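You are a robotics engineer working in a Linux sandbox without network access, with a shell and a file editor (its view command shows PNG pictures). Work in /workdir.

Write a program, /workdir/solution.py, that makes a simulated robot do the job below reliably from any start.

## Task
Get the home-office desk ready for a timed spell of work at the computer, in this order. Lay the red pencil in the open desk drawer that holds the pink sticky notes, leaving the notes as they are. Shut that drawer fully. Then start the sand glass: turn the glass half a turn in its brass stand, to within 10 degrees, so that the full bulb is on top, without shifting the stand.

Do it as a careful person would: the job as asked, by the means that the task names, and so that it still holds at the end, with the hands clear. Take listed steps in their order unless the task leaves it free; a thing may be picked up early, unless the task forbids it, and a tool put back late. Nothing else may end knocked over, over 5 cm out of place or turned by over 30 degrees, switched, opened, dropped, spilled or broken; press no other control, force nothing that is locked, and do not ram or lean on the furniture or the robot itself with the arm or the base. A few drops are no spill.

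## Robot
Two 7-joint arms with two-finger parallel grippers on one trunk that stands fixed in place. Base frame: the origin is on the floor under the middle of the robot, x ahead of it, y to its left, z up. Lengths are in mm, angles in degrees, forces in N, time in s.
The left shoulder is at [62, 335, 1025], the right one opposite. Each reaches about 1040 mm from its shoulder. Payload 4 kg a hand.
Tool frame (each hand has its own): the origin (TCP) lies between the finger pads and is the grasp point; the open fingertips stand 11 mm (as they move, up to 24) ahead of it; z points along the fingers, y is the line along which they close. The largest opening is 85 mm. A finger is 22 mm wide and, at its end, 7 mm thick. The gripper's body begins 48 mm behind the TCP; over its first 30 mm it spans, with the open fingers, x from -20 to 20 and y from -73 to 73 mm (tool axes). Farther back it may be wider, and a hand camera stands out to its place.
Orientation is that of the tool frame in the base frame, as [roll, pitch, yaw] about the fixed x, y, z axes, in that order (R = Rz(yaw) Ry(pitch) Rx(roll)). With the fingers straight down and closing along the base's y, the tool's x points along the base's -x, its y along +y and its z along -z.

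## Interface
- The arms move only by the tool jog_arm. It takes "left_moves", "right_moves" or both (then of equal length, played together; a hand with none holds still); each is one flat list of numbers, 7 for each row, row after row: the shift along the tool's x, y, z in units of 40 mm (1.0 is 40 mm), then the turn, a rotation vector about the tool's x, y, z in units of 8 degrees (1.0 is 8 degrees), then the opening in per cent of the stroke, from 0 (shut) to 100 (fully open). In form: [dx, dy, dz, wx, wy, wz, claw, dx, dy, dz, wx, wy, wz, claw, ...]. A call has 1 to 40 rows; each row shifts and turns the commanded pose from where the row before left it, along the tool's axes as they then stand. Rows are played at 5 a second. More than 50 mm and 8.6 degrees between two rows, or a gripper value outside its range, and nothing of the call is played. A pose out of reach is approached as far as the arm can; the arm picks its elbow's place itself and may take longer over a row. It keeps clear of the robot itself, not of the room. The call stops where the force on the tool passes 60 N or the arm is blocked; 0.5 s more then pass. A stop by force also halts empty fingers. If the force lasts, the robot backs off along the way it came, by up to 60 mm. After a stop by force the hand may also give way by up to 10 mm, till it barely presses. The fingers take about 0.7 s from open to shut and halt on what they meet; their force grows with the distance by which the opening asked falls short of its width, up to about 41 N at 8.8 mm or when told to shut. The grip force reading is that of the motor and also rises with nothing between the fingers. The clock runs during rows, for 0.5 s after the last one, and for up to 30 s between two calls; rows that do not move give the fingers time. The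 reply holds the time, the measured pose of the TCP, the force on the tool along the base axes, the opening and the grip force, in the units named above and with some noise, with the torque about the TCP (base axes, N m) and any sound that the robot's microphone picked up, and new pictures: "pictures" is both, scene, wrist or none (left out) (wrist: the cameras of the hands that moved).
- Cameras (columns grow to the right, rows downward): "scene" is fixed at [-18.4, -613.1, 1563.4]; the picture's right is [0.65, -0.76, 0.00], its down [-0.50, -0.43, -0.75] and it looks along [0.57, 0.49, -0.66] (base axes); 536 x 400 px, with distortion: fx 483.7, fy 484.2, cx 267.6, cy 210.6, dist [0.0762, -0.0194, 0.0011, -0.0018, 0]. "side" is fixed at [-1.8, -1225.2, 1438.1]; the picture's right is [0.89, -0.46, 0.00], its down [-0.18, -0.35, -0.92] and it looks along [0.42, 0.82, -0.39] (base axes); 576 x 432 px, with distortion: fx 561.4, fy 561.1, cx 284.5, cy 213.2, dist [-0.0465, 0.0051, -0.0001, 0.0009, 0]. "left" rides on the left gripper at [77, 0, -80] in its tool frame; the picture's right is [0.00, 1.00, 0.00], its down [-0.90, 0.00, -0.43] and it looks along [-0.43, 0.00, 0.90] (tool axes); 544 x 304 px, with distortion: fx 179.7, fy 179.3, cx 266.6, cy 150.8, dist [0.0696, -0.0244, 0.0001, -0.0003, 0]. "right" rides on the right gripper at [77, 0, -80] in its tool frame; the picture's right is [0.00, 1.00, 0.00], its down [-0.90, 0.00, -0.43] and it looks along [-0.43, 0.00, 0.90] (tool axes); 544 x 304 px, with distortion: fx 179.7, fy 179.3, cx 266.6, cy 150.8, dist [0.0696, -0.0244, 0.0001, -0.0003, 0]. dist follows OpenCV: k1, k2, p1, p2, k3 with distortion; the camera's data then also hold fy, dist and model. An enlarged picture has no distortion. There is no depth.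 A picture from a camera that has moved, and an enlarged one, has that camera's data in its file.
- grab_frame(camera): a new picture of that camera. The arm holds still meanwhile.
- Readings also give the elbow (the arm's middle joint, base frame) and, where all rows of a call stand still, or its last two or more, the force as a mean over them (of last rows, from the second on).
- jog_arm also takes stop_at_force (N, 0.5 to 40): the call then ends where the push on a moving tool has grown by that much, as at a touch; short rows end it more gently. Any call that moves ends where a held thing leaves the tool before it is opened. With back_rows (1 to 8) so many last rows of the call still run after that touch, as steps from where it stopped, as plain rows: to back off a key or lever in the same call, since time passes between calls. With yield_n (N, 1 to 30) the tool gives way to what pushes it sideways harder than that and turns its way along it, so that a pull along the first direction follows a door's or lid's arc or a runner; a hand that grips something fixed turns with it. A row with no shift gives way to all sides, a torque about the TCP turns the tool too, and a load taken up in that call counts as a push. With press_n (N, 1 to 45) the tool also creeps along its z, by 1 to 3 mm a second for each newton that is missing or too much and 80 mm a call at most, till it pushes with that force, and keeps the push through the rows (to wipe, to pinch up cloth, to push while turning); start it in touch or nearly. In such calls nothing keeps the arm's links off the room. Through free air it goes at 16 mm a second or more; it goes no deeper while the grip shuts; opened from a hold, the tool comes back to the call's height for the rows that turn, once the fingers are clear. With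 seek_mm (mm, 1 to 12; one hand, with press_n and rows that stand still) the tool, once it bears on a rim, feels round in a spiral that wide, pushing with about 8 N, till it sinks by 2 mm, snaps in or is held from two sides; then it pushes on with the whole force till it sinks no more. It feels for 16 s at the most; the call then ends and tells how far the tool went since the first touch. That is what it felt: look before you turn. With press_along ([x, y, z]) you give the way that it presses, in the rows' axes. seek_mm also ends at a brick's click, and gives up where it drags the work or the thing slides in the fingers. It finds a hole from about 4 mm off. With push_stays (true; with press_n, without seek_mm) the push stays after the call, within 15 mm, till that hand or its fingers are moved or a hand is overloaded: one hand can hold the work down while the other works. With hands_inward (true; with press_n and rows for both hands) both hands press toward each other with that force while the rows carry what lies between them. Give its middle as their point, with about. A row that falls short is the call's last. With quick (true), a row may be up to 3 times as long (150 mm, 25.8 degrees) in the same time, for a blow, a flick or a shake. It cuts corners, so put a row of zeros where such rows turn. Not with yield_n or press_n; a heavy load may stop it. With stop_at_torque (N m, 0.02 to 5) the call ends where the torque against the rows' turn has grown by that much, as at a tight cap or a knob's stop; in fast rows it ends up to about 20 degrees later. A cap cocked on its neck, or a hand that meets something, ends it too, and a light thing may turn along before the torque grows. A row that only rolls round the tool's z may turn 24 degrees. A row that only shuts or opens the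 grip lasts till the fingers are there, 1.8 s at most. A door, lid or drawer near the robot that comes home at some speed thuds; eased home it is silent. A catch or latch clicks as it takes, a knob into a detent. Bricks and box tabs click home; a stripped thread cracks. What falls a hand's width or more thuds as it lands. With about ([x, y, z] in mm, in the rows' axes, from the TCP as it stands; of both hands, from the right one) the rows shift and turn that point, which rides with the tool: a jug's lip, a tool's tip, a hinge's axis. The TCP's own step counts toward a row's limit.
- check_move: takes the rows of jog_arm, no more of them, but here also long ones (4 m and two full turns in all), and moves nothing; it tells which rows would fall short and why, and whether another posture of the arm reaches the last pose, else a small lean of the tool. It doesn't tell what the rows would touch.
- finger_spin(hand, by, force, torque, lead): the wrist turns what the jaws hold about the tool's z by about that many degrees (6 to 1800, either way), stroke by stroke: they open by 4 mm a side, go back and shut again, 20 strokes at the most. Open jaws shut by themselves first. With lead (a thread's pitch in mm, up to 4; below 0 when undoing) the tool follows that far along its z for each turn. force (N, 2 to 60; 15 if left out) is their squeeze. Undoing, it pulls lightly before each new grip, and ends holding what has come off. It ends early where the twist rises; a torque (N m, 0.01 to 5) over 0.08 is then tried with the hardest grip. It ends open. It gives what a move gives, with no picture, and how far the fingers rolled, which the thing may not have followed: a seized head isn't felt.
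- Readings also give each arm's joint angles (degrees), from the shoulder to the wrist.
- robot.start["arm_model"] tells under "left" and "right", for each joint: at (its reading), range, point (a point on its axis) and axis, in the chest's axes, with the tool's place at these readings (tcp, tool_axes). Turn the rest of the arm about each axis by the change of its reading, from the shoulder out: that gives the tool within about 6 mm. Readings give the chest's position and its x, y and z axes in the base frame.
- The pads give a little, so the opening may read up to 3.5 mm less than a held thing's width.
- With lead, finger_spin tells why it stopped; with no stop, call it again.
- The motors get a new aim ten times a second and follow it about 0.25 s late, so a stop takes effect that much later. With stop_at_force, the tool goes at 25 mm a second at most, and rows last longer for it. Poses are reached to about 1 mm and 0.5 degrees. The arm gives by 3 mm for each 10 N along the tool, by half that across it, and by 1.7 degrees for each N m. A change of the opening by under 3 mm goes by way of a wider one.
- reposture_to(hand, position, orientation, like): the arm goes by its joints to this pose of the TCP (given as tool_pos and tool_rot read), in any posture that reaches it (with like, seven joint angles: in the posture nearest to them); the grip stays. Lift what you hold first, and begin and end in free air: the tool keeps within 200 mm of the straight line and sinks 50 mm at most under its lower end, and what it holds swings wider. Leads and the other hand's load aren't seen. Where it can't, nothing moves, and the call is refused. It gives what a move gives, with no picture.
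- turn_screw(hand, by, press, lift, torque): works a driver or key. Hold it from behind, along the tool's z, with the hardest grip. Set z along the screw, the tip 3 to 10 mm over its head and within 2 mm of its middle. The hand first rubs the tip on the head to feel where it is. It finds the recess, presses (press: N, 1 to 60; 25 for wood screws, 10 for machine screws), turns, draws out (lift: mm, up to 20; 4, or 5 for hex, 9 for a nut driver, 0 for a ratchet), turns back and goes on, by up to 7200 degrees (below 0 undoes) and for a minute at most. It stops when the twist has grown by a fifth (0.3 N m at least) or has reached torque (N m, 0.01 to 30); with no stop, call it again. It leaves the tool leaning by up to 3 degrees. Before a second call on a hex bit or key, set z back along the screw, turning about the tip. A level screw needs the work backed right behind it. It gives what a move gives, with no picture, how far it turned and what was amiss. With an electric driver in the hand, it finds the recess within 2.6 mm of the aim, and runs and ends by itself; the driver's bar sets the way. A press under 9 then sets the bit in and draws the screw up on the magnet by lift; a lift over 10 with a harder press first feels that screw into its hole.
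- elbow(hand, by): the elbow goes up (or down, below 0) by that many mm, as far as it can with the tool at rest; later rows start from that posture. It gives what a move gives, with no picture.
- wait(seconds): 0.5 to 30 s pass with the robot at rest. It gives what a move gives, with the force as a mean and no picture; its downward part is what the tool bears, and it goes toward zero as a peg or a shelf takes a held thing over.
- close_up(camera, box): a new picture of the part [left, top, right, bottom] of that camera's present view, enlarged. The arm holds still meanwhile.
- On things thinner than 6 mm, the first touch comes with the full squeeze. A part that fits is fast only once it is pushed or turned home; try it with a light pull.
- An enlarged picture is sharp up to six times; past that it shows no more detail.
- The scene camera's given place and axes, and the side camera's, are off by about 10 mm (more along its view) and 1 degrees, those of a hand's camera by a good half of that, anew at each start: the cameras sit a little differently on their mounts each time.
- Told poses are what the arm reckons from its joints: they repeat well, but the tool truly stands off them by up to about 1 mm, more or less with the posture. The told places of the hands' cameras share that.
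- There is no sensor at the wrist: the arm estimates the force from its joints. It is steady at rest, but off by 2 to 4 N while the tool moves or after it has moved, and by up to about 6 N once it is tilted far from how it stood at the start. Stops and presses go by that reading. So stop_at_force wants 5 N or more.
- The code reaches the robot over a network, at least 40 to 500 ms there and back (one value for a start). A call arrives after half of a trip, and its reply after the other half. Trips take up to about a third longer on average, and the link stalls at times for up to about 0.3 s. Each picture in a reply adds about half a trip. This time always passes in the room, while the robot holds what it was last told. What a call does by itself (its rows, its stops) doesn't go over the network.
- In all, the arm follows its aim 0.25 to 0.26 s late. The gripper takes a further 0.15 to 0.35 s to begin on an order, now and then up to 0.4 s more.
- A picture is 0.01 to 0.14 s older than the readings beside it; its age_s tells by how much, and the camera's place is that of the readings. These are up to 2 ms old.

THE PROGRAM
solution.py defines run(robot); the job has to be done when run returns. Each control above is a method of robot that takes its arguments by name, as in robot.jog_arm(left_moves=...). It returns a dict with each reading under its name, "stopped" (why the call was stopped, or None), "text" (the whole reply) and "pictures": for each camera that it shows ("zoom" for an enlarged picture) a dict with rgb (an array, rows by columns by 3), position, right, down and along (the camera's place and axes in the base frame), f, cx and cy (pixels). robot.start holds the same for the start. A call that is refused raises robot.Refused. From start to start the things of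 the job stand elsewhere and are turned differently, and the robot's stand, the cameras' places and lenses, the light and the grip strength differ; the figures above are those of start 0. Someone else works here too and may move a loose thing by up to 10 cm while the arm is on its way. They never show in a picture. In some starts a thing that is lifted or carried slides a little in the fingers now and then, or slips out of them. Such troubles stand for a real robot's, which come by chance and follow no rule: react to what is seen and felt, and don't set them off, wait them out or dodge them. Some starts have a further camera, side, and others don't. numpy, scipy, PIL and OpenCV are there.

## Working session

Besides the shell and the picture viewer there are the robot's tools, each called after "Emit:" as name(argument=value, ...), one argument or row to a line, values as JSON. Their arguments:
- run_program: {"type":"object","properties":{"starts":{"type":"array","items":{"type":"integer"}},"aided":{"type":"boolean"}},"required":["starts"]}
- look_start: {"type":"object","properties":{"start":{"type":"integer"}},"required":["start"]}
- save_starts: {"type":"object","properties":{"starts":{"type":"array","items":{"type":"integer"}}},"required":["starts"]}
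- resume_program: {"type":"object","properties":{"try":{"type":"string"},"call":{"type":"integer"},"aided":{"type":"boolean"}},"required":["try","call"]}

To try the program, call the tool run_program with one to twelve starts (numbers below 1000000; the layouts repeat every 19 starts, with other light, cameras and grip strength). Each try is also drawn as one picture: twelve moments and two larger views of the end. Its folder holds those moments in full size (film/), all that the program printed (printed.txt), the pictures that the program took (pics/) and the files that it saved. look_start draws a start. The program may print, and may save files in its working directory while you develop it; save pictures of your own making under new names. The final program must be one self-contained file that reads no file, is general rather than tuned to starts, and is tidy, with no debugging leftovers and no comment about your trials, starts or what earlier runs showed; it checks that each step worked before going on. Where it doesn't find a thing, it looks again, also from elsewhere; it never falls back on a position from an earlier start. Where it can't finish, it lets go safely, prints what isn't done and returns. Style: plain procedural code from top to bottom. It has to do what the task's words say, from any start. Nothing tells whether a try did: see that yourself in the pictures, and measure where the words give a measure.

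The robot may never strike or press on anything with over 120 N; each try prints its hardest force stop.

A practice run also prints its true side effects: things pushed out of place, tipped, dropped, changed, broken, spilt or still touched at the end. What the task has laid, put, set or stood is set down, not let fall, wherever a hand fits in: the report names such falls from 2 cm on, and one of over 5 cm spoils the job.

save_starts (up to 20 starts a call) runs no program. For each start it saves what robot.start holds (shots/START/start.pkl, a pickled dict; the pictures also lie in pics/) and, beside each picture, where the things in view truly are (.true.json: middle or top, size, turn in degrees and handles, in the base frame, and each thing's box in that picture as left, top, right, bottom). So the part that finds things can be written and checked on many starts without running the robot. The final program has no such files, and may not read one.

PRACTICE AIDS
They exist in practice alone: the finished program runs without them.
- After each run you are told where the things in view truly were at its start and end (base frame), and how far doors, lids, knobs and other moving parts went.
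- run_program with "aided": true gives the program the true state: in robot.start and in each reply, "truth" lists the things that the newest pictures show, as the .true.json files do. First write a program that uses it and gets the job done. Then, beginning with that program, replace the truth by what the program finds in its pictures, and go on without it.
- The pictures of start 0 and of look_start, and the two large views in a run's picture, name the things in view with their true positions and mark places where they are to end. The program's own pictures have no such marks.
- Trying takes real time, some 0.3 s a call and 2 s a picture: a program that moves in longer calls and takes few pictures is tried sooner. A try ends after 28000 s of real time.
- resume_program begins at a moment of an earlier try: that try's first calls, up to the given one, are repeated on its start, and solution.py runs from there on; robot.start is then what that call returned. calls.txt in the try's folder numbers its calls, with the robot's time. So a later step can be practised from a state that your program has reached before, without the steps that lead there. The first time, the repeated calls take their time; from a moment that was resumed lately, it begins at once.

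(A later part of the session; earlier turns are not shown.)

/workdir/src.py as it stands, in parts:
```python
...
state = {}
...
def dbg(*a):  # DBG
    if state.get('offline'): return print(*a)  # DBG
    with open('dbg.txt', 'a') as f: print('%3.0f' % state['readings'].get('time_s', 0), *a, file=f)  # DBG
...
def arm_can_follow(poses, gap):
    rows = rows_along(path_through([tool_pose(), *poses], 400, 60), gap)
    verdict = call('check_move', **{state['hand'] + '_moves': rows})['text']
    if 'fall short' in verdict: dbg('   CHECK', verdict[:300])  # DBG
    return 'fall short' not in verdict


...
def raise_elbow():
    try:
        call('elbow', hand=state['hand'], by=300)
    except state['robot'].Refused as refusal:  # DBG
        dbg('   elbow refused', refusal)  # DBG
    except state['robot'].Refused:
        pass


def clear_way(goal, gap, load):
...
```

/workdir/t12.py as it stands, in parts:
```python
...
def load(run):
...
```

Emit:
run_program(
  starts=[26249,28492,30659,33206,35563,37996,40467,42786,45295],
)

```text
start 26249: the program ran to its end; ended at 224 s after 122 calls; force stops 0; side effects: none; picture: runs/020_start26249/film.png
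truly, at the start (base frame, mm): pencil middle [654.0, 25.0, 754.0], turned -26.0 degrees; left desk drawer floor top [455.0, -97.0, 637.0], turned -90.0 degrees; left desk drawer middle [455.0, -97.0, 656.0], slid to 200.0 (shut 0.0, open 320.0); sand glass frame middle [876.0, -23.0, 895.0], turned to 0.0 degrees (shut 0.0, open 180.0); ctrl key middle [574.0, -302.0, 761.0], slid to -0.0 (shut 0.0, open 2.0); alt key middle [574.0, -327.0, 761.0], slid to -0.0 (shut 0.0, open 2.0); shift key middle [594.0, -312.0, 761.0], slid to -0.0 (shut 0.0, open 2.0); caps key middle [615.0, -307.0, 761.0], slid to -0.0 (shut 0.0, open 2.0); z key middle [594.0, -344.0, 761.0], slid to -0.0 (shut 0.0, open 2.0); tab key middle [635.0, -305.0, 761.0], slid to -0.0 (shut 0.0, open 2.0); a key middle [615.0, -334.0, 761.0], slid to -0.0 (shut 0.0, open 2.0); one key middle [656.0, -300.0, 761.0], slid to -0.0 (shut 0.0, open 2.0); x key middle [594.0, -363.0, 761.0], slid to -0.0 (shut 0.0, open 2.0); q key middle [635.0, -329.0, 761.0], slid to -0.0 (shut 0.0, open 2.0); s key middle [615.0, -354.0, 761.0], slid to -0.0 (shut 0.0, open 2.0); two key middle [656.0, -319.0, 761.0], slid to -0.0 (shut 0.0, open 2.0)
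truly, at the end (base frame, mm): pencil middle [629.0, -153.0, 641.0], turned 0.0 degrees; left desk drawer middle [655.0, -97.0, 656.0], slid to -0.0 (shut 0.0, open 320.0); sand glass frame middle [876.0, -21.0, 895.0], turned to 177.3 degrees (shut 0.0, open 180.0); potted succulent middle [806.0, -103.0, 810.0], turned -90.0 degrees; ctrl key middle [574.0, -302.0, 761.0], slid to -0.0 (shut 0.0, open 2.0); caps key middle [615.0, -307.0, 761.0], slid to -0.0 (shut 0.0, open 2.0); tab key middle [635.0, -305.0, 761.0], slid to -0.0 (shut 0.0, open 2.0); one key middle [656.0, -300.0, 761.0], slid to -0.0 (shut 0.0, open 2.0); shift key middle [594.0, -312.0, 761.0], slid to -0.0 (shut 0.0, open 2.0); esc key middle [676.0, -305.0, 761.0], slid to -0.0 (shut 0.0, open 2.0); alt key middle [574.0, -327.0, 761.0], slid to -0.0 (shut 0.0, open 2.0); two key middle [656.0, -319.0, 761.0], slid to -0.0 (shut 0.0, open 2.0); q key middle [635.0, -329.0, 761.0], slid to -0.0 (shut 0.0, open 2.0); a key middle [615.0, -334.0, 761.0], slid to -0.0 (shut 0.0, open 2.0); z key middle [594.0, -344.0, 761.0], slid to -0.0 (shut 0.0, open 2.0); function one key middle [676.0, -329.0, 761.0], slid to -0.0 (shut 0.0, open 2.0)
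truly, parts that move: left desk drawer slides from 0 (shut) to 320 (open) mm: 200 at the start, -0 to 200 on the way, -0 at the end; sand glass frame turns from 0 (shut) to 180 (open) degrees: 0 at the start, 0 to 177.3 on the way, 177.3 at the end; ctrl key slides from 0 (shut) to 2 (open) mm: -0 at the start, -0 to -0 on the way, -0 at the end; alt key slides from 0 (shut) to 2 (open) mm: -0 at the start, -0 to -0 on the way, -0 at the end; shift key slides from 0 (shut) to 2 (open) mm: -0 at the start, -0 to -0 on the way, -0 at the end; caps key slides from 0 (shut) to 2 (open) mm: -0 at the start, -0 to -0 on the way, -0 at the end; z key slides from 0 (shut) to 2 (open) mm: -0 at the start, -0 to -0 on the way, -0 at the end; tab key slides from 0 (shut) to 2 (open) mm: -0 at the start, -0 to -0 on the way, -0 at the end
The glass is turned by 178 degrees; its stand is 0 mm from where it was.
Done: the pencil is in the drawer, the drawer is shut and the sand glass runs.

start 28492: the program ran to its end; ended at 211 s after 108 calls; force stops 0; side effects: none; picture: runs/020_start28492/film.png
truly, at the start (base frame, mm): pencil middle [593.0, -213.0, 754.0], turned -90.0 degrees; left desk drawer floor top [405.0, -147.0, 637.0], turned -90.0 degrees; left desk drawer middle [405.0, -147.0, 656.0], slid to 200.0 (shut 0.0, open 320.0); sand glass frame middle [824.0, -73.0, 895.0], turned to 0.0 degrees (shut 0.0, open 180.0); ctrl key middle [524.0, -352.0, 761.0], slid to -0.0 (shut 0.0, open 2.0); alt key middle [524.0, -377.0, 761.0], slid to -0.0 (shut 0.0, open 2.0); shift key middle [544.0, -362.0, 761.0], slid to -0.0 (shut 0.0, open 2.0); caps key middle [565.0, -357.0, 761.0], slid to -0.0 (shut 0.0, open 2.0); z key middle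 [544.0, -394.0, 761.0], slid to -0.0 (shut 0.0, open 2.0); a key middle [565.0, -384.0, 761.0], slid to -0.0 (shut 0.0, open 2.0); tab key middle [585.0, -355.0, 761.0], slid to -0.0 (shut 0.0, open 2.0); x key middle [544.0, -413.0, 761.0], slid to -0.0 (shut 0.0, open 2.0); s key middle [565.0, -403.0, 761.0], slid to -0.0 (shut 0.0, open 2.0); space key middle [524.0, -442.0, 761.0], slid to -0.0 (shut 0.0, open 2.0); q key middle [585.0, -379.0, 761.0], slid to -0.0 (shut 0.0, open 2.0); one key middle [606.0, -350.0, 761.0], slid to -0.0 (shut 0.0, open 2.0)
truly, at the end (base frame, mm): pencil middle [560.0, -223.0, 641.0], turned -180.0 degrees; left desk drawer middle [605.0, -147.0, 656.0], slid to -0.0 (shut 0.0, open 320.0); sand glass frame middle [824.0, -71.0, 895.0], turned to 178.1 degrees (shut 0.0, open 180.0); potted succulent middle [756.0, -153.0, 810.0], turned -90.0 degrees; ctrl key middle [524.0, -352.0, 761.0], slid to -0.0 (shut 0.0, open 2.0); caps key middle [565.0, -357.0, 761.0], slid to -0.0 (shut 0.0, open 2.0); tab key middle [585.0, -355.0, 761.0], slid to -0.0 (shut 0.0, open 2.0); one key middle [606.0, -350.0, 761.0], slid to -0.0 (shut 0.0, open 2.0); shift key middle [544.0, -362.0, 761.0], slid to -0.0 (shut 0.0, open 2.0); esc key middle [626.0, -355.0, 761.0], slid to -0.0 (shut 0.0, open 2.0); alt key middle [524.0, -377.0, 761.0], slid to -0.0 (shut 0.0, open 2.0); two key middle [606.0, -369.0, 761.0], slid to -0.0 (shut 0.0, open 2.0); q key middle [585.0, -379.0, 761.0], slid to -0.0 (shut 0.0, open 2.0); a key middle [565.0, -384.0, 761.0], slid to -0.0 (shut 0.0, open 2.0); z key middle [544.0, -394.0, 761.0], slid to -0.0 (shut 0.0, open 2.0); function one key middle [626.0, -379.0, 761.0], slid to -0.0 (shut 0.0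, open 2.0)
truly, parts that move: left desk drawer slides from 0 (shut) to 320 (open) mm: 200 at the start, -0 to 200 on the way, -0 at the end; sand glass frame turns from 0 (shut) to 180 (open) degrees: 0 at the start, 0 to 178.1 on the way, 178.1 at the end; ctrl key slides from 0 (shut) to 2 (open) mm: -0 at the start, -0 to -0 on the way, -0 at the end; alt key slides from 0 (shut) to 2 (open) mm: -0 at the start, -0 to -0 on the way, -0 at the end; shift key slides from 0 (shut) to 2 (open) mm: -0 at the start, -0 to -0 on the way, -0 at the end; caps key slides from 0 (shut) to 2 (open) mm: -0 at the start, -0 to -0 on the way, -0 at the end; z key slides from 0 (shut) to 2 (open) mm: -0 at the start, -0 to -0 on the way, -0 at the end; a key slides from 0 (shut) to 2 (open) mm: -0 at the start, -0 to -0 on the way, -0 at the end
The glass is turned by 178 degrees; its stand is 2 mm from where it was.
Done: the pencil is in the drawer, the drawer is shut and the sand glass runs.

start 30659: the program ran to its end; ended at 239 s after 108 calls; force stops 0; side effects: none; picture: runs/020_start30659/film.png
truly, at the start (base frame, mm): pencil middle [691.0, 432.0, 754.0], turned -166.0 degrees; left desk drawer floor top [531.0, 324.0, 637.0], turned -45.0 degrees; left desk drawer middle [532.0, 324.0, 656.0], slid to 200.0 (shut 0.0, open 320.0); sand glass frame middle [746.0, 674.0, 895.0], turned to 0.0 degrees (shut 0.0, open 180.0)
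truly, at the end (base frame, mm): pencil middle [697.0, 377.0, 641.0], turned -135.0 degrees; left desk drawer floor top [673.0, 466.0, 637.0], turned -45.0 degrees; left desk drawer middle [673.0, 466.0, 656.0], slid to -0.0 (shut 0.0, open 320.0); sand glass frame middle [746.0, 674.0, 895.0], turned to 177.3 degrees (shut 0.0, open 180.0); potted succulent middle [754.0, 569.0, 810.0], turned -45.0 degrees; ctrl key middle [761.0, 263.0, 761.0], slid to -0.0 (shut 0.0, open 2.0); caps key middle [793.0, 288.0, 761.0], slid to -0.0 (shut 0.0, open 2.0); tab key middle [806.0, 305.0, 761.0], slid to -0.0 (shut 0.0, open 2.0); one key middle [817.0, 323.0, 761.0], slid to -0.0 (shut 0.0, open 2.0); shift key middle [782.0, 271.0, 761.0], slid to -0.0 (shut 0.0, open 2.0); esc key middle [835.0, 334.0, 761.0], slid to -0.0 (shut 0.0, open 2.0); alt key middle [778.0, 246.0, 761.0], slid to -0.0 (shut 0.0, open 2.0); two key middle [831.0, 309.0, 761.0], slid to -0.0 (shut 0.0, open 2.0); q key middle [823.0, 287.0, 761.0], slid to -0.0 (shut 0.0, open 2.0); a key middle [812.0, 269.0, 761.0], slid to -0.0 (shut 0.0, open 2.0); sand glass middle [738.0, 682.0, 828.0], turned -45.0 degrees
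truly, parts that move: left desk drawer slides from 0 (shut) to 320 (open) mm: 200 at the start, -0 to 200 on the way, -0 at the end; sand glass frame turns from 0 (shut) to 180 (open) degrees: 0 at the start, 0 to 177.3 on the way, 177.3 at the end; ctrl key slides from 0 (shut) to 2 (open) mm: -0 at the start, -0 to -0 on the way, -0 at the end; alt key slides from 0 (shut) to 2 (open) mm: -0 at the start, -0 to -0 on the way, -0 at the end; shift key slides from 0 (shut) to 2 (open) mm: -0 at the start, -0 to -0 on the way, -0 at the end; caps key slides from 0 (shut) to 2 (open) mm: -0 at the start, -0 to -0 on the way, -0 at the end; z key slides from 0 (shut) to 2 (open) mm: -0 at the start, -0 to -0 on the way, -0 at the end; tab key slides from 0 (shut) to 2 (open) mm: -0 at the start, -0 to -0 on the way, -0 at the end
The glass is turned by 177 degrees; its stand is 0 mm from where it was.
Done: the pencil is in the drawer, the drawer is shut and the sand glass runs.

start 33206: the program ran to its end; ended at 197 s after 110 calls; force stops 0; side effects: none; picture: runs/020_start33206/film.png
truly, at the start (base frame, mm): pencil middle [665.0, 38.0, 754.0], turned -93.0 degrees; left desk drawer floor top [455.0, 4.0, 637.0], turned -90.0 degrees; left desk drawer middle [455.0, 4.0, 656.0], slid to 200.0 (shut 0.0, open 320.0); sand glass frame middle [854.0, 36.0, 895.0], turned to 0.0 degrees (shut 0.0, open 180.0); ctrl key middle [574.0, -202.0, 761.0], slid to -0.0 (shut 0.0, open 2.0); alt key middle [574.0, -227.0, 761.0], slid to -0.0 (shut 0.0, open 2.0); shift key middle [594.0, -212.0, 761.0], slid to -0.0 (shut 0.0, open 2.0); z key middle [594.0, -244.0, 761.0], slid to -0.0 (shut 0.0, open 2.0); caps key middle [615.0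, -207.0, 761.0], slid to -0.0 (shut 0.0, open 2.0); x key middle [594.0, -263.0, 761.0], slid to -0.0 (shut 0.0, open 2.0); space key middle [574.0, -292.0, 761.0], slid to -0.0 (shut 0.0, open 2.0); a key middle [615.0, -234.0, 761.0], slid to -0.0 (shut 0.0, open 2.0); c key middle [594.0, -283.0, 761.0], slid to -0.0 (shut 0.0, open 2.0); s key middle [615.0, -253.0, 761.0], slid to -0.0 (shut 0.0, open 2.0); tab key middle [635.0, -205.0, 761.0], slid to -0.0 (shut 0.0, open 2.0); v key middle [594.0, -302.0, 761.0], slid to -0.0 (shut 0.0, open 2.0)
truly, at the end (base frame, mm): pencil middle [623.0, -76.0, 641.0], turned 0.0 degrees; left desk drawer middle [655.0, 4.0, 656.0], slid to -0.0 (shut 0.0, open 320.0); sand glass frame middle [854.0, 36.0, 895.0], turned to 177.1 degrees (shut 0.0, open 180.0); potted succulent middle [786.0, -45.0, 810.0], turned -90.0 degrees; ctrl key middle [574.0, -202.0, 761.0], slid to -0.0 (shut 0.0, open 2.0); caps key middle [615.0, -207.0, 761.0], slid to -0.0 (shut 0.0, open 2.0); tab key middle [635.0, -205.0, 761.0], slid to -0.0 (shut 0.0, open 2.0); one key middle [656.0, -200.0, 761.0], slid to -0.0 (shut 0.0, open 2.0); shift key middle [594.0, -212.0, 761.0], slid to -0.0 (shut 0.0, open 2.0); esc key middle [676.0, -205.0, 761.0], slid to -0.0 (shut 0.0, open 2.0); alt key middle [574.0, -227.0, 761.0], slid to -0.0 (shut 0.0, open 2.0); two key middle [656.0, -219.0, 761.0], slid to -0.0 (shut 0.0, open 2.0); sand glass middle [854.0, 47.0, 828.0], turned -90.0 degrees; q key middle [635.0, -229.0, 761.0], slid to -0.0 (shut 0.0, open 2.0); a key middle [615.0, -234.0, 761.0], slid to -0.0 (shut 0.0, open 2.0); z key middle [594.0, -244.0, 761.0], slid to -0.0 (shut 0.0, open 2.0)
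truly, parts that move: left desk drawer slides from 0 (shut) to 320 (open) mm: 200 at the start, -0 to 200 on the way, -0 at the end; sand glass frame turns from 0 (shut) to 180 (open) degrees: 0 at the start, 0 to 177.1 on the way, 177.1 at the end; ctrl key slides from 0 (shut) to 2 (open) mm: -0 at the start, -0 to -0 on the way, -0 at the end; alt key slides from 0 (shut) to 2 (open) mm: -0 at the start, -0 to -0 on the way, -0 at the end; shift key slides from 0 (shut) to 2 (open) mm: -0 at the start, -0 to -0 on the way, -0 at the end; z key slides from 0 (shut) to 2 (open) mm: -0 at the start, -0 to -0 on the way, -0 at the end; caps key slides from 0 (shut) to 2 (open) mm: -0 at the start, -0 to -0 on the way, -0 at the end; x key slides from 0 (shut) to 2 (open) mm: -0 at the start, -0 to -0 on the way, -0 at the end
The glass is turned by 177 degrees; its stand is 1 mm from where it was.
Done: the pencil is in the drawer, the drawer is shut and the sand glass runs.

start 35563: the program ran to its end; ended at 188 s after 108 calls; force stops 0; side effects: none; picture: runs/020_start35563/film.png
truly, at the start (base frame, mm): pencil middle [584.0, 160.0, 754.0], turned 168.0 degrees; left desk drawer floor top [455.0, 104.0, 637.0], turned -90.0 degrees; left desk drawer middle [455.0, 104.0, 656.0], slid to 200.0 (shut 0.0, open 320.0); sand glass frame middle [854.0, 136.0, 895.0], turned to -0.0 degrees (shut 0.0, open 180.0); ctrl key middle [574.0, -102.0, 761.0], slid to -0.0 (shut 0.0, open 2.0); alt key middle [574.0, -127.0, 761.0], slid to -0.0 (shut 0.0, open 2.0); shift key middle [594.0, -112.0, 761.0], slid to -0.0 (shut 0.0, open 2.0); z key middle [594.0, -144.0, 761.0], slid to -0.0 (shut 0.0, open 2.0); caps key middle [615.0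, -107.0, 761.0], slid to -0.0 (shut 0.0, open 2.0); x key middle [594.0, -163.0, 761.0], slid to -0.0 (shut 0.0, open 2.0); a key middle [615.0, -134.0, 761.0], slid to -0.0 (shut 0.0, open 2.0); space key middle [574.0, -192.0, 761.0], slid to -0.0 (shut 0.0, open 2.0); s key middle [615.0, -153.0, 761.0], slid to -0.0 (shut 0.0, open 2.0); c key middle [594.0, -183.0, 761.0], slid to -0.0 (shut 0.0, open 2.0); tab key middle [635.0, -105.0, 761.0], slid to -0.0 (shut 0.0, open 2.0); q key middle [635.0, -129.0, 761.0], slid to -0.0 (shut 0.0, open 2.0)
truly, at the end (base frame, mm): pencil middle [611.0, 26.0, 641.0], turned -180.0 degrees; left desk drawer middle [655.0, 104.0, 656.0], slid to -0.0 (shut 0.0, open 320.0); sand glass frame middle [854.0, 136.0, 895.0], turned to 177.0 degrees (shut 0.0, open 180.0); potted succulent middle [786.0, 54.0, 810.0], turned -90.0 degrees; ctrl key middle [574.0, -102.0, 761.0], slid to -0.0 (shut 0.0, open 2.0); caps key middle [615.0, -107.0, 761.0], slid to -0.0 (shut 0.0, open 2.0); tab key middle [635.0, -105.0, 761.0], slid to -0.0 (shut 0.0, open 2.0); one key middle [656.0, -100.0, 761.0], slid to -0.0 (shut 0.0, open 2.0); shift key middle [594.0, -112.0, 761.0], slid to -0.0 (shut 0.0, open 2.0); esc key middle [676.0, -105.0, 761.0], slid to -0.0 (shut 0.0, open 2.0); alt key middle [574.0, -127.0, 761.0], slid to -0.0 (shut 0.0, open 2.0); two key middle [656.0, -119.0, 761.0], slid to -0.0 (shut 0.0, open 2.0); sand glass middle [854.0, 147.0, 828.0], turned -90.0 degrees; q key middle [635.0, -129.0, 761.0], slid to -0.0 (shut 0.0, open 2.0); a key middle [615.0, -134.0, 761.0], slid to -0.0 (shut 0.0, open 2.0); z key middle [594.0, -144.0, 761.0], slid to -0.0 (shut 0.0, open 2.0)
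truly, parts that move: left desk drawer slides from 0 (shut) to 320 (open) mm: 200 at the start, -0 to 200 on the way, -0 at the end; sand glass frame turns from 0 (shut) to 180 (open) degrees: -0 at the start, -0 to 177 on the way, 177 at the end; ctrl key slides from 0 (shut) to 2 (open) mm: -0 at the start, -0 to -0 on the way, -0 at the end; alt key slides from 0 (shut) to 2 (open) mm: -0 at the start, -0 to -0 on the way, -0 at the end; shift key slides from 0 (shut) to 2 (open) mm: -0 at the start, -0 to -0 on the way, -0 at the end; z key slides from 0 (shut) to 2 (open) mm: -0 at the start, -0 to -0 on the way, -0 at the end; caps key slides from 0 (shut) to 2 (open) mm: -0 at the start, -0 to -0 on the way, -0 at the end; x key slides from 0 (shut) to 2 (open) mm: -0 at the start, -0 to -0 on the way, -0 at the end
The glass is turned by 177 degrees; its stand is 0 mm from where it was.
Done: the pencil is in the drawer, the drawer is shut and the sand glass runs.

start 37996: the program ran to its end; ended at 125 s after 52 calls; force stops 0; side effects: pencil was dropped, not set down; pencil was let fall 6 cm into its place; picture: runs/020_start37996/film.png
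truly, at the start (base frame, mm): pencil middle [700.0, -427.0, 754.0], turned 10.0 degrees; left desk drawer floor top [505.0, -347.0, 637.0], turned -90.0 degrees; left desk drawer middle [505.0, -347.0, 656.0], slid to 200.0 (shut 0.0, open 320.0); sand glass frame middle [873.0, -273.0, 895.0], turned to 0.0 degrees (shut 0.0, open 180.0); ctrl key middle [624.0, -552.0, 761.0], slid to -0.0 (shut 0.0, open 2.0)
truly, at the end (base frame, mm): pencil middle [461.0, -338.0, 650.0], turned -6.0 degrees; left desk drawer floor top [505.0, -347.0, 637.0], turned -90.0 degrees; left desk drawer middle [505.0, -347.0, 656.0], slid to 200.0 (shut 0.0, open 320.0); sand glass frame middle [873.0, -273.0, 895.0], turned to 0.0 degrees (shut 0.0, open 180.0); sticky notes middle [440.0, -350.0, 642.0], turned -90.0 degrees; sticky notes middle [520.0, -266.0, 642.0], turned -73.0 degrees; dishwasher start button middle [412.0, 446.0, 837.0], slid to -0.0 (shut 0.0, open 2.0); ctrl key middle [624.0, -552.0, 761.0], slid to -0.0 (shut 0.0, open 2.0); alt key middle [624.0, -577.0, 761.0], slid to -0.0 (shut 0.0, open 2.0); shift key middle [644.0, -562.0, 761.0], slid to -0.0 (shut 0.0, open 2.0); caps key middle [665.0, -557.0, 761.0], slid to -0.0 (shut 0.0, open 2.0); z key middle [644.0, -594.0, 761.0], slid to -0.0 (shut 0.0, open 2.0); tab key middle [685.0, -555.0, 761.0], slid to -0.0 (shut 0.0, open 2.0); a key middle [665.0, -584.0, 761.0], slid to -0.0 (shut 0.0, open 2.0); x key middle [644.0, -613.0, 761.0], slid to -0.0 (shut 0.0, open 2.0); one key middle [706.0, -550.0, 761.0], slid to -0.0 (shut 0.0, open 2.0)
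truly, parts that move: left desk drawer slides from 0 (shut) to 320 (open) mm: 200 at the start, 200 to 200 on the way, 200 at the end; sand glass frame turns from 0 (shut) to 180 (open) degrees: 0 at the start, 0 to 0 on the way, 0 at the end; ctrl key slides from 0 (shut) to 2 (open) mm: -0 at the start, -0 to -0 on the way, -0 at the end; sign slider slides from 0 (shut) to 76 (open) mm: -0 at the start, -0 to -0 on the way, -0 at the end; alt key slides from 0 (shut) to 2 (open) mm: -0 at the start, -0 to -0 on the way, -0 at the end; shift key slides from 0 (shut) to 2 (open) mm: -0 at the start, -0 to -0 on the way, -0 at the end; caps key slides from 0 (shut) to 2 (open) mm: -0 at the start, -0 to -0 on the way, -0 at the end; z key slides from 0 (shut) to 2 (open) mm: -0 at the start, -0 to -0 on the way, -0 at the end
Stopped: the right arm cannot take its working posture. Not done: lay the pencil in the drawer; shut the drawer; turn the sand glass; take the hand away.

start 40467: the program ran to its end; ended at 222 s after 138 calls; force stops 0; side effects: none; picture: runs/020_start40467/film.png
truly, at the start (base frame, mm): pencil middle [801.0, -99.0, 754.0], turned -107.0 degrees; left desk drawer floor top [555.0, -97.0, 637.0], turned -90.0 degrees; left desk drawer middle [555.0, -97.0, 656.0], slid to 200.0 (shut 0.0, open 320.0); sand glass frame middle [954.0, -65.0, 895.0], turned to 0.0 degrees (shut 0.0, open 180.0); ctrl key middle [674.0, -302.0, 761.0], slid to -0.0 (shut 0.0, open 2.0)
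truly, at the end (base frame, mm): pencil middle [708.0, -182.0, 641.0], turned 180.0 degrees; left desk drawer middle [755.0, -97.0, 656.0], slid to -0.0 (shut 0.0, open 320.0); sand glass frame middle [954.0, -65.0, 895.0], turned to 176.6 degrees (shut 0.0, open 180.0); dishwasher start button middle [462.0, 696.0, 837.0], slid to -0.0 (shut 0.0, open 2.0); potted succulent middle [886.0, -145.0, 810.0], turned -90.0 degrees; dishwasher power button middle [462.0, 756.0, 837.0], slid to -0.0 (shut 0.0, open 2.0); ctrl key middle [674.0, -302.0, 761.0], slid to -0.0 (shut 0.0, open 2.0); caps key middle [715.0, -307.0, 761.0], slid to -0.0 (shut 0.0, open 2.0); tab key middle [735.0, -305.0, 761.0], slid to -0.0 (shut 0.0, open 2.0); one key middle [756.0, -300.0, 761.0], slid to -0.0 (shut 0.0, open 2.0); shift key middle [694.0, -312.0, 761.0], slid to -0.0 (shut 0.0, open 2.0); esc key middle [776.0, -305.0, 761.0], slid to -0.0 (shut 0.0, open 2.0); alt key middle [674.0, -327.0, 761.0], slid to -0.0 (shut 0.0, open 2.0); two key middle [756.0, -319.0, 761.0], slid to -0.0 (shut 0.0, open 2.0); sand glass middle [954.0, -53.0, 828.0], turned -90.0 degrees; q key middle [735.0, -329.0, 761.0], slid to -0.0 (shut 0.0, open 2.0)
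truly, parts that move: left desk drawer slides from 0 (shut) to 320 (open) mm: 200 at the start, -0 to 200 on the way, -0 at the end; sand glass frame turns from 0 (shut) to 180 (open) degrees: 0 at the start, 0 to 176.6 on the way, 176.6 at the end; ctrl key slides from 0 (shut) to 2 (open) mm: -0 at the start, -0 to -0 on the way, -0 at the end; dishwasher start button slides from 0 (shut) to 2 (open) mm: -0 at the start, -0 to -0 on the way, -0 at the end; dishwasher power button slides from 0 (shut) to 2 (open) mm: -0 at the start, -0 to -0 on the way, -0 at the end; alt key slides from 0 (shut) to 2 (open) mm: -0 at the start, -0 to -0 on the way, -0 at the end; shift key slides from 0 (shut) to 2 (open) mm: -0 at the start, -0 to -0 on the way, -0 at the end; caps key slides from 0 (shut) to 2 (open) mm: -0 at the start, -0 to -0 on the way, -0 at the end
The glass is turned by 177 degrees; its stand is 1 mm from where it was.
Done: the pencil is in the drawer, the drawer is shut and the sand glass runs.

start 42786: the program ran to its end; ended at 213 s after 108 calls; force stops 0; side effects: none; picture: runs/020_start42786/film.png
truly, at the start (base frame, mm): pencil middle [720.0, -119.0, 754.0], turned -29.0 degrees; left desk drawer floor top [555.0, -97.0, 637.0], turned -90.0 degrees; left desk drawer middle [555.0, -97.0, 656.0], slid to 200.0 (shut 0.0, open 320.0); sand glass frame middle [954.0, -35.0, 895.0], turned to 0.0 degrees (shut 0.0, open 180.0); ctrl key middle [674.0, -302.0, 761.0], slid to -0.0 (shut 0.0, open 2.0)
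truly, at the end (base frame, mm): pencil middle [724.0, -174.0, 641.0], turned 0.0 degrees; left desk drawer middle [755.0, -97.0, 656.0], slid to -0.0 (shut 0.0, open 320.0); sand glass frame middle [954.0, -35.0, 895.0], turned to 178.1 degrees (shut 0.0, open 180.0); potted succulent middle [886.0, -115.0, 810.0], turned -90.0 degrees; dishwasher start button middle [462.0, 696.0, 837.0], slid to -0.0 (shut 0.0, open 2.0); dishwasher power button middle [462.0, 756.0, 837.0], slid to -0.0 (shut 0.0, open 2.0); ctrl key middle [674.0, -302.0, 761.0], slid to -0.0 (shut 0.0, open 2.0); caps key middle [715.0, -307.0, 761.0], slid to -0.0 (shut 0.0, open 2.0); tab key middle [735.0, -305.0, 761.0], slid to -0.0 (shut 0.0, open 2.0); one key middle [756.0, -300.0, 761.0], slid to -0.0 (shut 0.0, open 2.0); shift key middle [694.0, -312.0, 761.0], slid to -0.0 (shut 0.0, open 2.0); esc key middle [776.0, -305.0, 761.0], slid to -0.0 (shut 0.0, open 2.0); alt key middle [674.0, -327.0, 761.0], slid to -0.0 (shut 0.0, open 2.0); two key middle [756.0, -319.0, 761.0], slid to -0.0 (shut 0.0, open 2.0); sand glass middle [954.0, -23.0, 828.0], turned -90.0 degrees; q key middle [735.0, -329.0, 761.0], slid to -0.0 (shut 0.0, open 2.0)
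truly, parts that move: left desk drawer slides from 0 (shut) to 320 (open) mm: 200 at the start, -0 to 200 on the way, -0 at the end; sand glass frame turns from 0 (shut) to 180 (open) degrees: 0 at the start, 0 to 178.1 on the way, 178.1 at the end; ctrl key slides from 0 (shut) to 2 (open) mm: -0 at the start, -0 to -0 on the way, -0 at the end; dishwasher start button slides from 0 (shut) to 2 (open) mm: -0 at the start, -0 to -0 on the way, -0 at the end; dishwasher power button slides from 0 (shut) to 2 (open) mm: -0 at the start, -0 to -0 on the way, -0 at the end; alt key slides from 0 (shut) to 2 (open) mm: -0 at the start, -0 to -0 on the way, -0 at the end; shift key slides from 0 (shut) to 2 (open) mm: -0 at the start, -0 to -0 on the way, -0 at the end; caps key slides from 0 (shut) to 2 (open) mm: -0 at the start, -0 to -0 on the way, -0 at the end
The glass is turned by 178 degrees; its stand is 1 mm from where it was.
Done: the pencil is in the drawer, the drawer is shut and the sand glass runs.

start 45295: the program ran to its end; ended at 199 s after 108 calls; force stops 0; side effects: none; picture: runs/020_start45295/film.png
truly, at the start (base frame, mm): pencil middle [729.0, -130.0, 754.0], turned -9.0 degrees; left desk drawer floor top [555.0, -97.0, 637.0], turned -90.0 degrees; left desk drawer middle [555.0, -97.0, 656.0], slid to 200.0 (shut 0.0, open 320.0); sand glass frame middle [976.0, -23.0, 895.0], turned to 0.0 degrees (shut 0.0, open 180.0)
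truly, at the end (base frame, mm): pencil middle [724.0, -174.0, 641.0], turned -1.0 degrees; left desk drawer middle [755.0, -97.0, 656.0], slid to -0.0 (shut 0.0, open 320.0); sand glass frame middle [976.0, -21.0, 895.0], turned to 178.0 degrees (shut 0.0, open 180.0); dishwasher start button middle [462.0, 696.0, 837.0], slid to -0.0 (shut 0.0, open 2.0); potted succulent middle [906.0, -103.0, 810.0], turned -90.0 degrees; dishwasher power button middle [462.0, 756.0, 837.0], slid to -0.0 (shut 0.0, open 2.0); ctrl key middle [674.0, -302.0, 761.0], slid to -0.0 (shut 0.0, open 2.0); caps key middle [715.0, -307.0, 761.0], slid to -0.0 (shut 0.0, open 2.0); tab key middle [735.0, -305.0, 761.0], slid to -0.0 (shut 0.0, open 2.0); one key middle [756.0, -300.0, 761.0], slid to -0.0 (shut 0.0, open 2.0); shift key middle [694.0, -312.0, 761.0], slid to -0.0 (shut 0.0, open 2.0); esc key middle [776.0, -305.0, 761.0], slid to -0.0 (shut 0.0, open 2.0); alt key middle [674.0, -327.0, 761.0], slid to -0.0 (shut 0.0, open 2.0); two key middle [756.0, -319.0, 761.0], slid to -0.0 (shut 0.0, open 2.0); q key middle [735.0, -329.0, 761.0], slid to -0.0 (shut 0.0, open 2.0); a key middle [715.0, -334.0, 761.0], slid to -0.0 (shut 0.0, open 2.0)
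truly, parts that move: left desk drawer slides from 0 (shut) to 320 (open) mm: 200 at the start, -0 to 200 on the way, -0 at the end; sand glass frame turns from 0 (shut) to 180 (open) degrees: 0 at the start, 0 to 178 on the way, 178 at the end; dishwasher start button slides from 0 (shut) to 2 (open) mm: -0 at the start, -0 to -0 on the way, -0 at the end; dishwasher power button slides from 0 (shut) to 2 (open) mm: -0 at the start, -0 to -0 on the way, -0 at the end; ctrl key slides from 0 (shut) to 2 (open) mm: -0 at the start, -0 to -0 on the way, -0 at the end; alt key slides from 0 (shut) to 2 (open) mm: -0 at the start, -0 to -0 on the way, -0 at the end; shift key slides from 0 (shut) to 2 (open) mm: -0 at the start, -0 to -0 on the way, -0 at the end; caps key slides from 0 (shut) to 2 (open) mm: -0 at the start, -0 to -0 on the way, -0 at the end
The glass is turned by 179 degrees; its stand is 4 mm from where it was.
Done: the pencil is in the drawer, the drawer is shut and the sand glass runs.
```

View /workdir/runs/020_start37996/film.png

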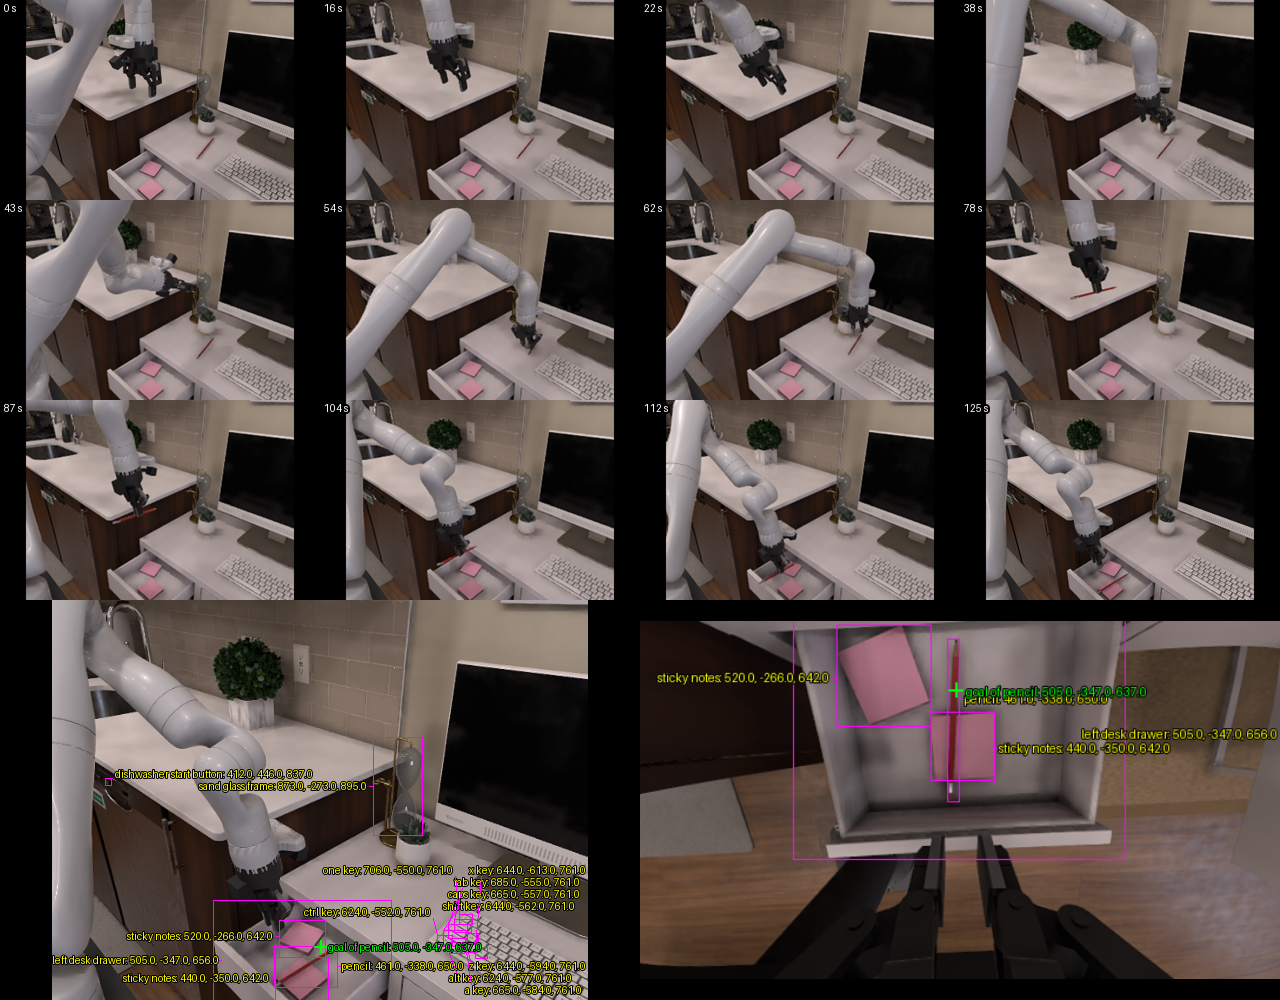

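```bash
cd /workdir/runs/020_start37996 && ls . film pics && cut -c1-260 calls.txt | tail -30
```

```text
.:
calls.txt
film
film.png
pics
printed.txt
solution.py

film:
00_0s.png
01_16s.png
02_22s.png
03_38s.png
04_43s.png
05_54s.png
06_62s.png
07_78s.png
08_87s.png
09_104s.png
10_112s.png
11_125s.png

pics:
000_left.json
000_left.png
000_right.json
000_right.png
000_scene.json
000_scene.png
000_side.json
000_side.png
006_right.json
006_right.png
010_right.json
010_right.png
014_right.json
014_right.png
017_right.json
017_right.png
021_right.json
021_right.png
024_right.json
024_right.png
030_right.json
030_right.png
033_right.json
033_right.png
039_right.json
039_right.png
044_right.json
044_right.png
048_right.json
048_right.png
20 42.7 s check_move
21 47.6 s jog_arm
22 48.7 s elbow
23 48.8 s grab_frame
24 50.1 s jog_arm
25 52.8 s jog_arm
26 52.9 s grab_frame
27 54.2 s jog_arm
28 55.8 s jog_arm
29 55.9 s check_move
30 58.5 s jog_arm
31 58.6 s grab_frame
32 58.8 s check_move
33 61.8 s jog_arm
34 63.2 s elbow
35 63.3 s grab_frame
36 64.5 s jog_arm
37 67.3 s jog_arm
38 67.4 s grab_frame
39 69.3 s jog_arm
40 70.5 s jog_arm
41 72.2 s check_move
42 77.6 s jog_arm
43 86.5 s jog_arm
44 95.1 s jog_arm
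45 103.7 s jog_arm
46 112.3 s jog_arm
47 118.5 s jog_arm
48 119.9 s jog_arm
49 124.5 s jog_arm
```

```bash
cd /workdir && python3 - <<'EOF'
s=open('src.py').read()
old="""        except state['robot'].Refused:
            dbg('   reposture refused', hand, direction)  # DBG
            continue
"""
assert old in s
s=s.replace(old,"""        except state['robot'].Refused as refusal:  # DBG
            dbg('   reposture refused', hand, direction, refusal, state['readings'][hand + '_joint angles'])  # DBG
            continue  # DBG
        except state['robot'].Refused:
            continue
""")
s=s.replace("dbg('   CHECK', verdict[:300])","dbg('   CHECK', verdict[:600], state['readings'][state['hand'] + '_joint angles'])")
open('src.py','w').write(s)
EOF
cp src.py solution.py; python3 - <<'EOF'
import pickle,glob
p=sorted(glob.glob('/workdir/shots/*/start.pkl'))[0]
d=pickle.load(open(p,'rb'))
for h in ('left','right'):
    print(h,d['arm_model'][h])
EOF
```

```text
left {'at': [27.37, 27.14, -17.46, 51.88, 8.01, 101.85, 138.66], 'range': [[-175.0, 175.0], [-126.0, 126.0], [-175.0, 175.0], [2.0, 145.0], [-175.0, 175.0], [-117.0, 117.0], [-175.0, 175.0]], 'point': [[60.0, 330.0, -128.4], [62.5, 334.8, 0.0], [150.6, 296.3, 187.2], [231.6, 247.6, 375.3], [380.4, 108.3, 419.3], [458.1, 39.7, 441.2], [458.1, 39.3, 273.8]], 'axis': [[0.0, 0.0, -1.0], [0.4597, 0.888, 0.0], [0.4051, -0.2097, 0.8899], [0.6757, 0.7244, -0.1369], [0.7346, -0.6461, 0.207], [0.6605, 0.7508, -0.0006], [0.0009, -0.0015, -1.0]], 'slides': [False, False, False, False, False, False, False], 'tcp': [458.2, 39.1, 131.7], 'tool_axes': [[-1.0, -0.0001, -0.0009], [-0.0001, 1.0, -0.0015], [0.0009, -0.0015, -1.0]]}
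right {'at': [40.56, 21.77, 75.66, 82.19, -21.07, 91.96, -146.7], 'range': [[-175.0, 175.0], [-126.0, 126.0], [-175.0, 175.0], [2.0, 145.0], [-175.0, 175.0], [-117.0, 117.0], [-175.0, 175.0]], 'point': [[60.0, -330.0, -128.4], [63.5, -334.1, 0.0], [126.9, -288.2, 195.4], [189.5, -232.6, 388.5], [367.0, -341.9, 393.5], [455.6, -399.9, 397.2], [455.8, -399.8, 229.8]], 'axis': [[0.0, 0.0, 1.0], [-0.6502, 0.7598, 0.0], [-0.2817, -0.2411, -0.9287], [0.5226, 0.7732, -0.3593], [-0.8355, 0.5484, -0.0352], [0.5487, 0.836, -0.0001], [-0.0007, 0.0005, 1.0]], 'slides': [False, False, False, False, False, False, False], 'tcp': [455.9, -399.9, 87.7], 'tool_axes': [[-1.0, -0.0004, -0.0007], [-0.0004, 1.0, -0.0005], [0.0007, -0.0005, -1.0]]}
```

Emit:
run_program(
  starts=[37996],
)

```text
start 37996: the program ran to its end; ended at 188 s after 108 calls; force stops 0; side effects: none; picture: runs/021_start37996/film.png
truly, at the start (base frame, mm): pencil middle [700.0, -427.0, 754.0], turned 10.0 degrees; left desk drawer floor top [505.0, -347.0, 637.0], turned -90.0 degrees; left desk drawer middle [505.0, -347.0, 656.0], slid to 200.0 (shut 0.0, open 320.0); sand glass frame middle [873.0, -273.0, 895.0], turned to 0.0 degrees (shut 0.0, open 180.0); ctrl key middle [624.0, -552.0, 761.0], slid to -0.0 (shut 0.0, open 2.0)
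truly, at the end (base frame, mm): pencil middle [674.0, -427.0, 641.0], turned 0.0 degrees; left desk drawer middle [705.0, -347.0, 656.0], slid to -0.0 (shut 0.0, open 320.0); sand glass frame middle [873.0, -273.0, 895.0], turned to 176.9 degrees (shut 0.0, open 180.0); potted succulent middle [805.0, -353.0, 810.0], turned -90.0 degrees; ctrl key middle [624.0, -552.0, 761.0], slid to -0.0 (shut 0.0, open 2.0); sand glass middle [873.0, -261.0, 828.0], turned -90.0 degrees; caps key middle [665.0, -557.0, 761.0], slid to -0.0 (shut 0.0, open 2.0); dishwasher sign middle [416.0, 616.0, 738.0], turned -90.0 degrees; tab key middle [685.0, -555.0, 761.0], slid to -0.0 (shut 0.0, open 2.0); one key middle [706.0, -550.0, 761.0], slid to -0.0 (shut 0.0, open 2.0); shift key middle [644.0, -562.0, 761.0], slid to -0.0 (shut 0.0, open 2.0); sign slider middle [411.0, 654.0, 738.0], slid to -0.0 (shut 0.0, open 76.0); esc key middle [726.0, -555.0, 761.0], slid to -0.0 (shut 0.0, open 2.0); alt key middle [624.0, -577.0, 761.0], slid to -0.0 (shut 0.0, open 2.0); two key middle [706.0, -569.0, 761.0], slid to -0.0 (shut 0.0, open 2.0); q key middle [685.0, -579.0, 761.0], slid to -0.0 (shut 0.0, open 2.0)
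truly, parts that move: left desk drawer slides from 0 (shut) to 320 (open) mm: 200 at the start, -0 to 200 on the way, -0 at the end; sand glass frame turns from 0 (shut) to 180 (open) degrees: 0 at the start, 0 to 176.9 on the way, 176.9 at the end; ctrl key slides from 0 (shut) to 2 (open) mm: -0 at the start, -0 to -0 on the way, -0 at the end; sign slider slides from 0 (shut) to 76 (open) mm: -0 at the start, -0 to -0 on the way, -0 at the end; alt key slides from 0 (shut) to 2 (open) mm: -0 at the start, -0 to -0 on the way, -0 at the end; shift key slides from 0 (shut) to 2 (open) mm: -0 at the start, -0 to -0 on the way, -0 at the end; caps key slides from 0 (shut) to 2 (open) mm: -0 at the start, -0 to -0 on the way, -0 at the end; z key slides from 0 (shut) to 2 (open) mm: -0 at the start, -0 to -0 on the way, -0 at the end
The glass is turned by 177 degrees; its stand is 0 mm from where it was.
Done: the pencil is in the drawer, the drawer is shut and the sand glass runs.
```

```bash
cd /workdir && cat runs/021_start37996/dbg.txt 2>/dev/null | cut -c1-170 | head -30; find runs/021_start37996 -name dbg.txt; cat > exp4.py <<'EOF'


def run(robot):
    state.clear()
    state.update(robot=robot, readings=robot.start, hand='right', load=None, mounts={}, offline=True,
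                 desk=np.array([530.0, -347.0, 0, 200.0]), things={})
    print({k: v for k, v in robot.start.items() if k.startswith('right') })
    print('arm_model' in robot.start)
    print(robot.start['text'][:1500])
EOF
cat src.py exp4.py > solution.py; grep -o '"position": [^]]*]' runs/020_start37996/pics/0{30,33,39,44,48}_right.json | head; cat runs/020_start37996/pics/048_right.json | head -c 900
```

```text
 17 rough desk [ 526.4 -364.6   -1.6  200. ] lead 2.07
 43 desk [ 533.7 -346.4    0.1  197.7] mount [-3.84 -1.86  6.58  0.21  0.01  0.66] agree 1.0
 43 spot glass [333.8  71.3   0.   -0. ] 0.91
 43   plant rel [[-66.0, -77.0]]
 43 pencil [171.8 -78.9 754. ] base [ 705.6 -425.   754. ] -169.5 136 (10, 15, 0, 0, 17.5, 575)
 53   seen: along 13.6 side 0.4 askew 0.006 length 160
 57   touch at -0.0
 57   seen: along 4.6 side 0.3 askew 0.0 length 141
 59   gap 6.8
 60   lay 102 -79 -14 room 11.7 way 12.0
 65   slide [-14. -84.]
 65   lay 102 -79 -14 room 11.7 way 13.3
 79   laid at -0.3 6.4
 87 after laying [-61.76 -79.43 641.  ] -180 125
 92 push 0 0 -6 35
101    short by [-4.3 -0.6 -2.1] [1.4, 56.3, 6.2, 139.8, 6.6, -50.3, -5.3]
101   push force [-7.0, 1.0, 0.9]
106   reached 3.1 [-3.5, 1.6, 1.1]
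108    short by [-1.6 -0.2  1.3] [-48.3, 59.4, -69.7, 144.9, -52.1, -61.5, 67.1]
120 glass [338.8  72.2  -0.3   0.2] 0.91 base [ 872.3 -273.7    0. ] true None None
120   plant rel [[-73.0, -81.0]]
120   stroke on_bar -6 78 (0, 55, 50.3, 609)
152 glass [337.5  73.3  -0.1  78.3] 0.78 base [ 871.1 -272.6    0. ] true None None
152   plant rel [[-71.0, -82.0]]
152   stroke on_bulb 69 178 (-28, 45, 21.9, 592)
184 glass [338.5  72.6   0.2 177. ] 0.93 base [ 872.1 -273.3    0. ] true None None
184   plant rel [[-73.0, -81.0]]
runs/021_start37996/dbg.txt
runs/020_start37996/pics/030_right.json:"position": [746.8, -417.3, 942.3]
runs/020_start37996/pics/033_right.json:"position": [755.7, -415.5, 873.7]
runs/020_start37996/pics/039_right.json:"position": [594.2, -376.8, 1045.4]
runs/020_start37996/pics/044_right.json:"position": [799.5, -429.3, 942.8]
runs/020_start37996/pics/048_right.json:"position": [808.4, -427.0, 873.7]
{"position": [808.4, -427.0, 873.7], "right": [0.2312, -0.9729, -0.0032], "down": [-0.9564, -0.2278, 0.1826], "along": [-0.1785, -0.0391, -0.9832], "f": 179.7, "cx": 266.6, "cy": 150.8, "fy": 179.3, "dist": [0.0696, -0.0244, 0.0001, -0.0003, 0], "model": "radial", "age_s": 0.04}
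```

Emit:
resume_program(
  try="020_start37996",
  call=41,
)

```text
start 37996: the program ran to its end; ended at 72 s after 0 calls; force stops 0; side effects: pencil is still touched; picture: runs/022_start37996/film.png
truly, at the start (base frame, mm): pencil middle [700.0, -427.0, 754.0], turned 10.0 degrees; left desk drawer floor top [505.0, -347.0, 637.0], turned -90.0 degrees; left desk drawer middle [505.0, -347.0, 656.0], slid to 200.0 (shut 0.0, open 320.0); sand glass frame middle [873.0, -273.0, 895.0], turned to 0.0 degrees (shut 0.0, open 180.0); ctrl key middle [624.0, -552.0, 761.0], slid to -0.0 (shut 0.0, open 2.0)
truly, at the end (base frame, mm): pencil middle [753.0, -440.0, 778.0], turned 14.0 degrees; left desk drawer floor top [505.0, -347.0, 637.0], turned -90.0 degrees; left desk drawer middle [505.0, -347.0, 656.0], slid to 200.0 (shut 0.0, open 320.0); sand glass frame middle [873.0, -273.0, 895.0], turned to 0.0 degrees (shut 0.0, open 180.0); potted succulent middle [805.0, -353.0, 810.0], turned -90.0 degrees; esc key middle [726.0, -555.0, 761.0], slid to -0.0 (shut 0.0, open 2.0); one key middle [706.0, -550.0, 761.0], slid to -0.0 (shut 0.0, open 2.0); tab key middle [685.0, -555.0, 761.0], slid to -0.0 (shut 0.0, open 2.0); two key middle [706.0, -569.0, 761.0], slid to -0.0 (shut 0.0, open 2.0); function one key middle [726.0, -579.0, 761.0], slid to -0.0 (shut 0.0, open 2.0); caps key middle [665.0, -557.0, 761.0], slid to -0.0 (shut 0.0, open 2.0); q key middle [685.0, -579.0, 761.0], slid to -0.0 (shut 0.0, open 2.0); three key middle [706.0, -589.0, 761.0], slid to -0.0 (shut 0.0, open 2.0); function two key middle [726.0, -599.0, 761.0], slid to -0.0 (shut 0.0, open 2.0); shift key middle [644.0, -562.0, 761.0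], slid to -0.0 (shut 0.0, open 2.0); a key middle [665.0, -584.0, 761.0], slid to -0.0 (shut 0.0, open 2.0)
truly, parts that move: left desk drawer slides from 0 (shut) to 320 (open) mm: 200 at the start, 200 to 200 on the way, 200 at the end; sand glass frame turns from 0 (shut) to 180 (open) degrees: 0 at the start, 0 to 0 on the way, 0 at the end; ctrl key slides from 0 (shut) to 2 (open) mm: -0 at the start, -0 to -0 on the way, -0 at the end; sign slider slides from 0 (shut) to 76 (open) mm: -0 at the start, -0 to -0 on the way, -0 at the end; alt key slides from 0 (shut) to 2 (open) mm: -0 at the start, -0 to -0 on the way, -0 at the end; shift key slides from 0 (shut) to 2 (open) mm: -0 at the start, -0 to -0 on the way, -0 at the end; caps key slides from 0 (shut) to 2 (open) mm: -0 at the start, -0 to -0 on the way, -0 at the end; z key slides from 0 (shut) to 2 (open) mm: -0 at the start, -0 to -0 on the way, -0 at the end
{'right_tool_pos': [756.4, -438.7, 800.4], 'right_tool_rot': [-179.8, -15.0, 13.3], 'right_contact_force': [-0.8, 0.9, -0.4], 'right_torque': [-0.14, -0.11, -0.28], 'right_finger_gap': 6.8, 'right_grip_force': 44.4, 'right_joint angles': [-3.1, 58.4, 19.9, 61.4, 149.6, -51.5, -137.8], 'right_elbow': [418.9, -355.0, 1243.1], 'right hand out of reach, approached as far as the arm can': 'row 2 (row 2: joint 4 at its end (1 is at the shoulder); short by 7.0 mm and 1.0 degrees; another posture of the arm reaches the last pose)', 'right hand would fall short': 'row 2 (row 2: joint 4 at its end (1 is at the shoulder); short by 7.0 mm and 1.0 degrees; another posture of the arm reaches the last pose)'}
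True
right hand would fall short: row 2 (row 2: joint 4 at its end (1 is at the shoulder); short by 7.0 mm and 1.0 degrees; another posture of the arm reaches the last pose)
```

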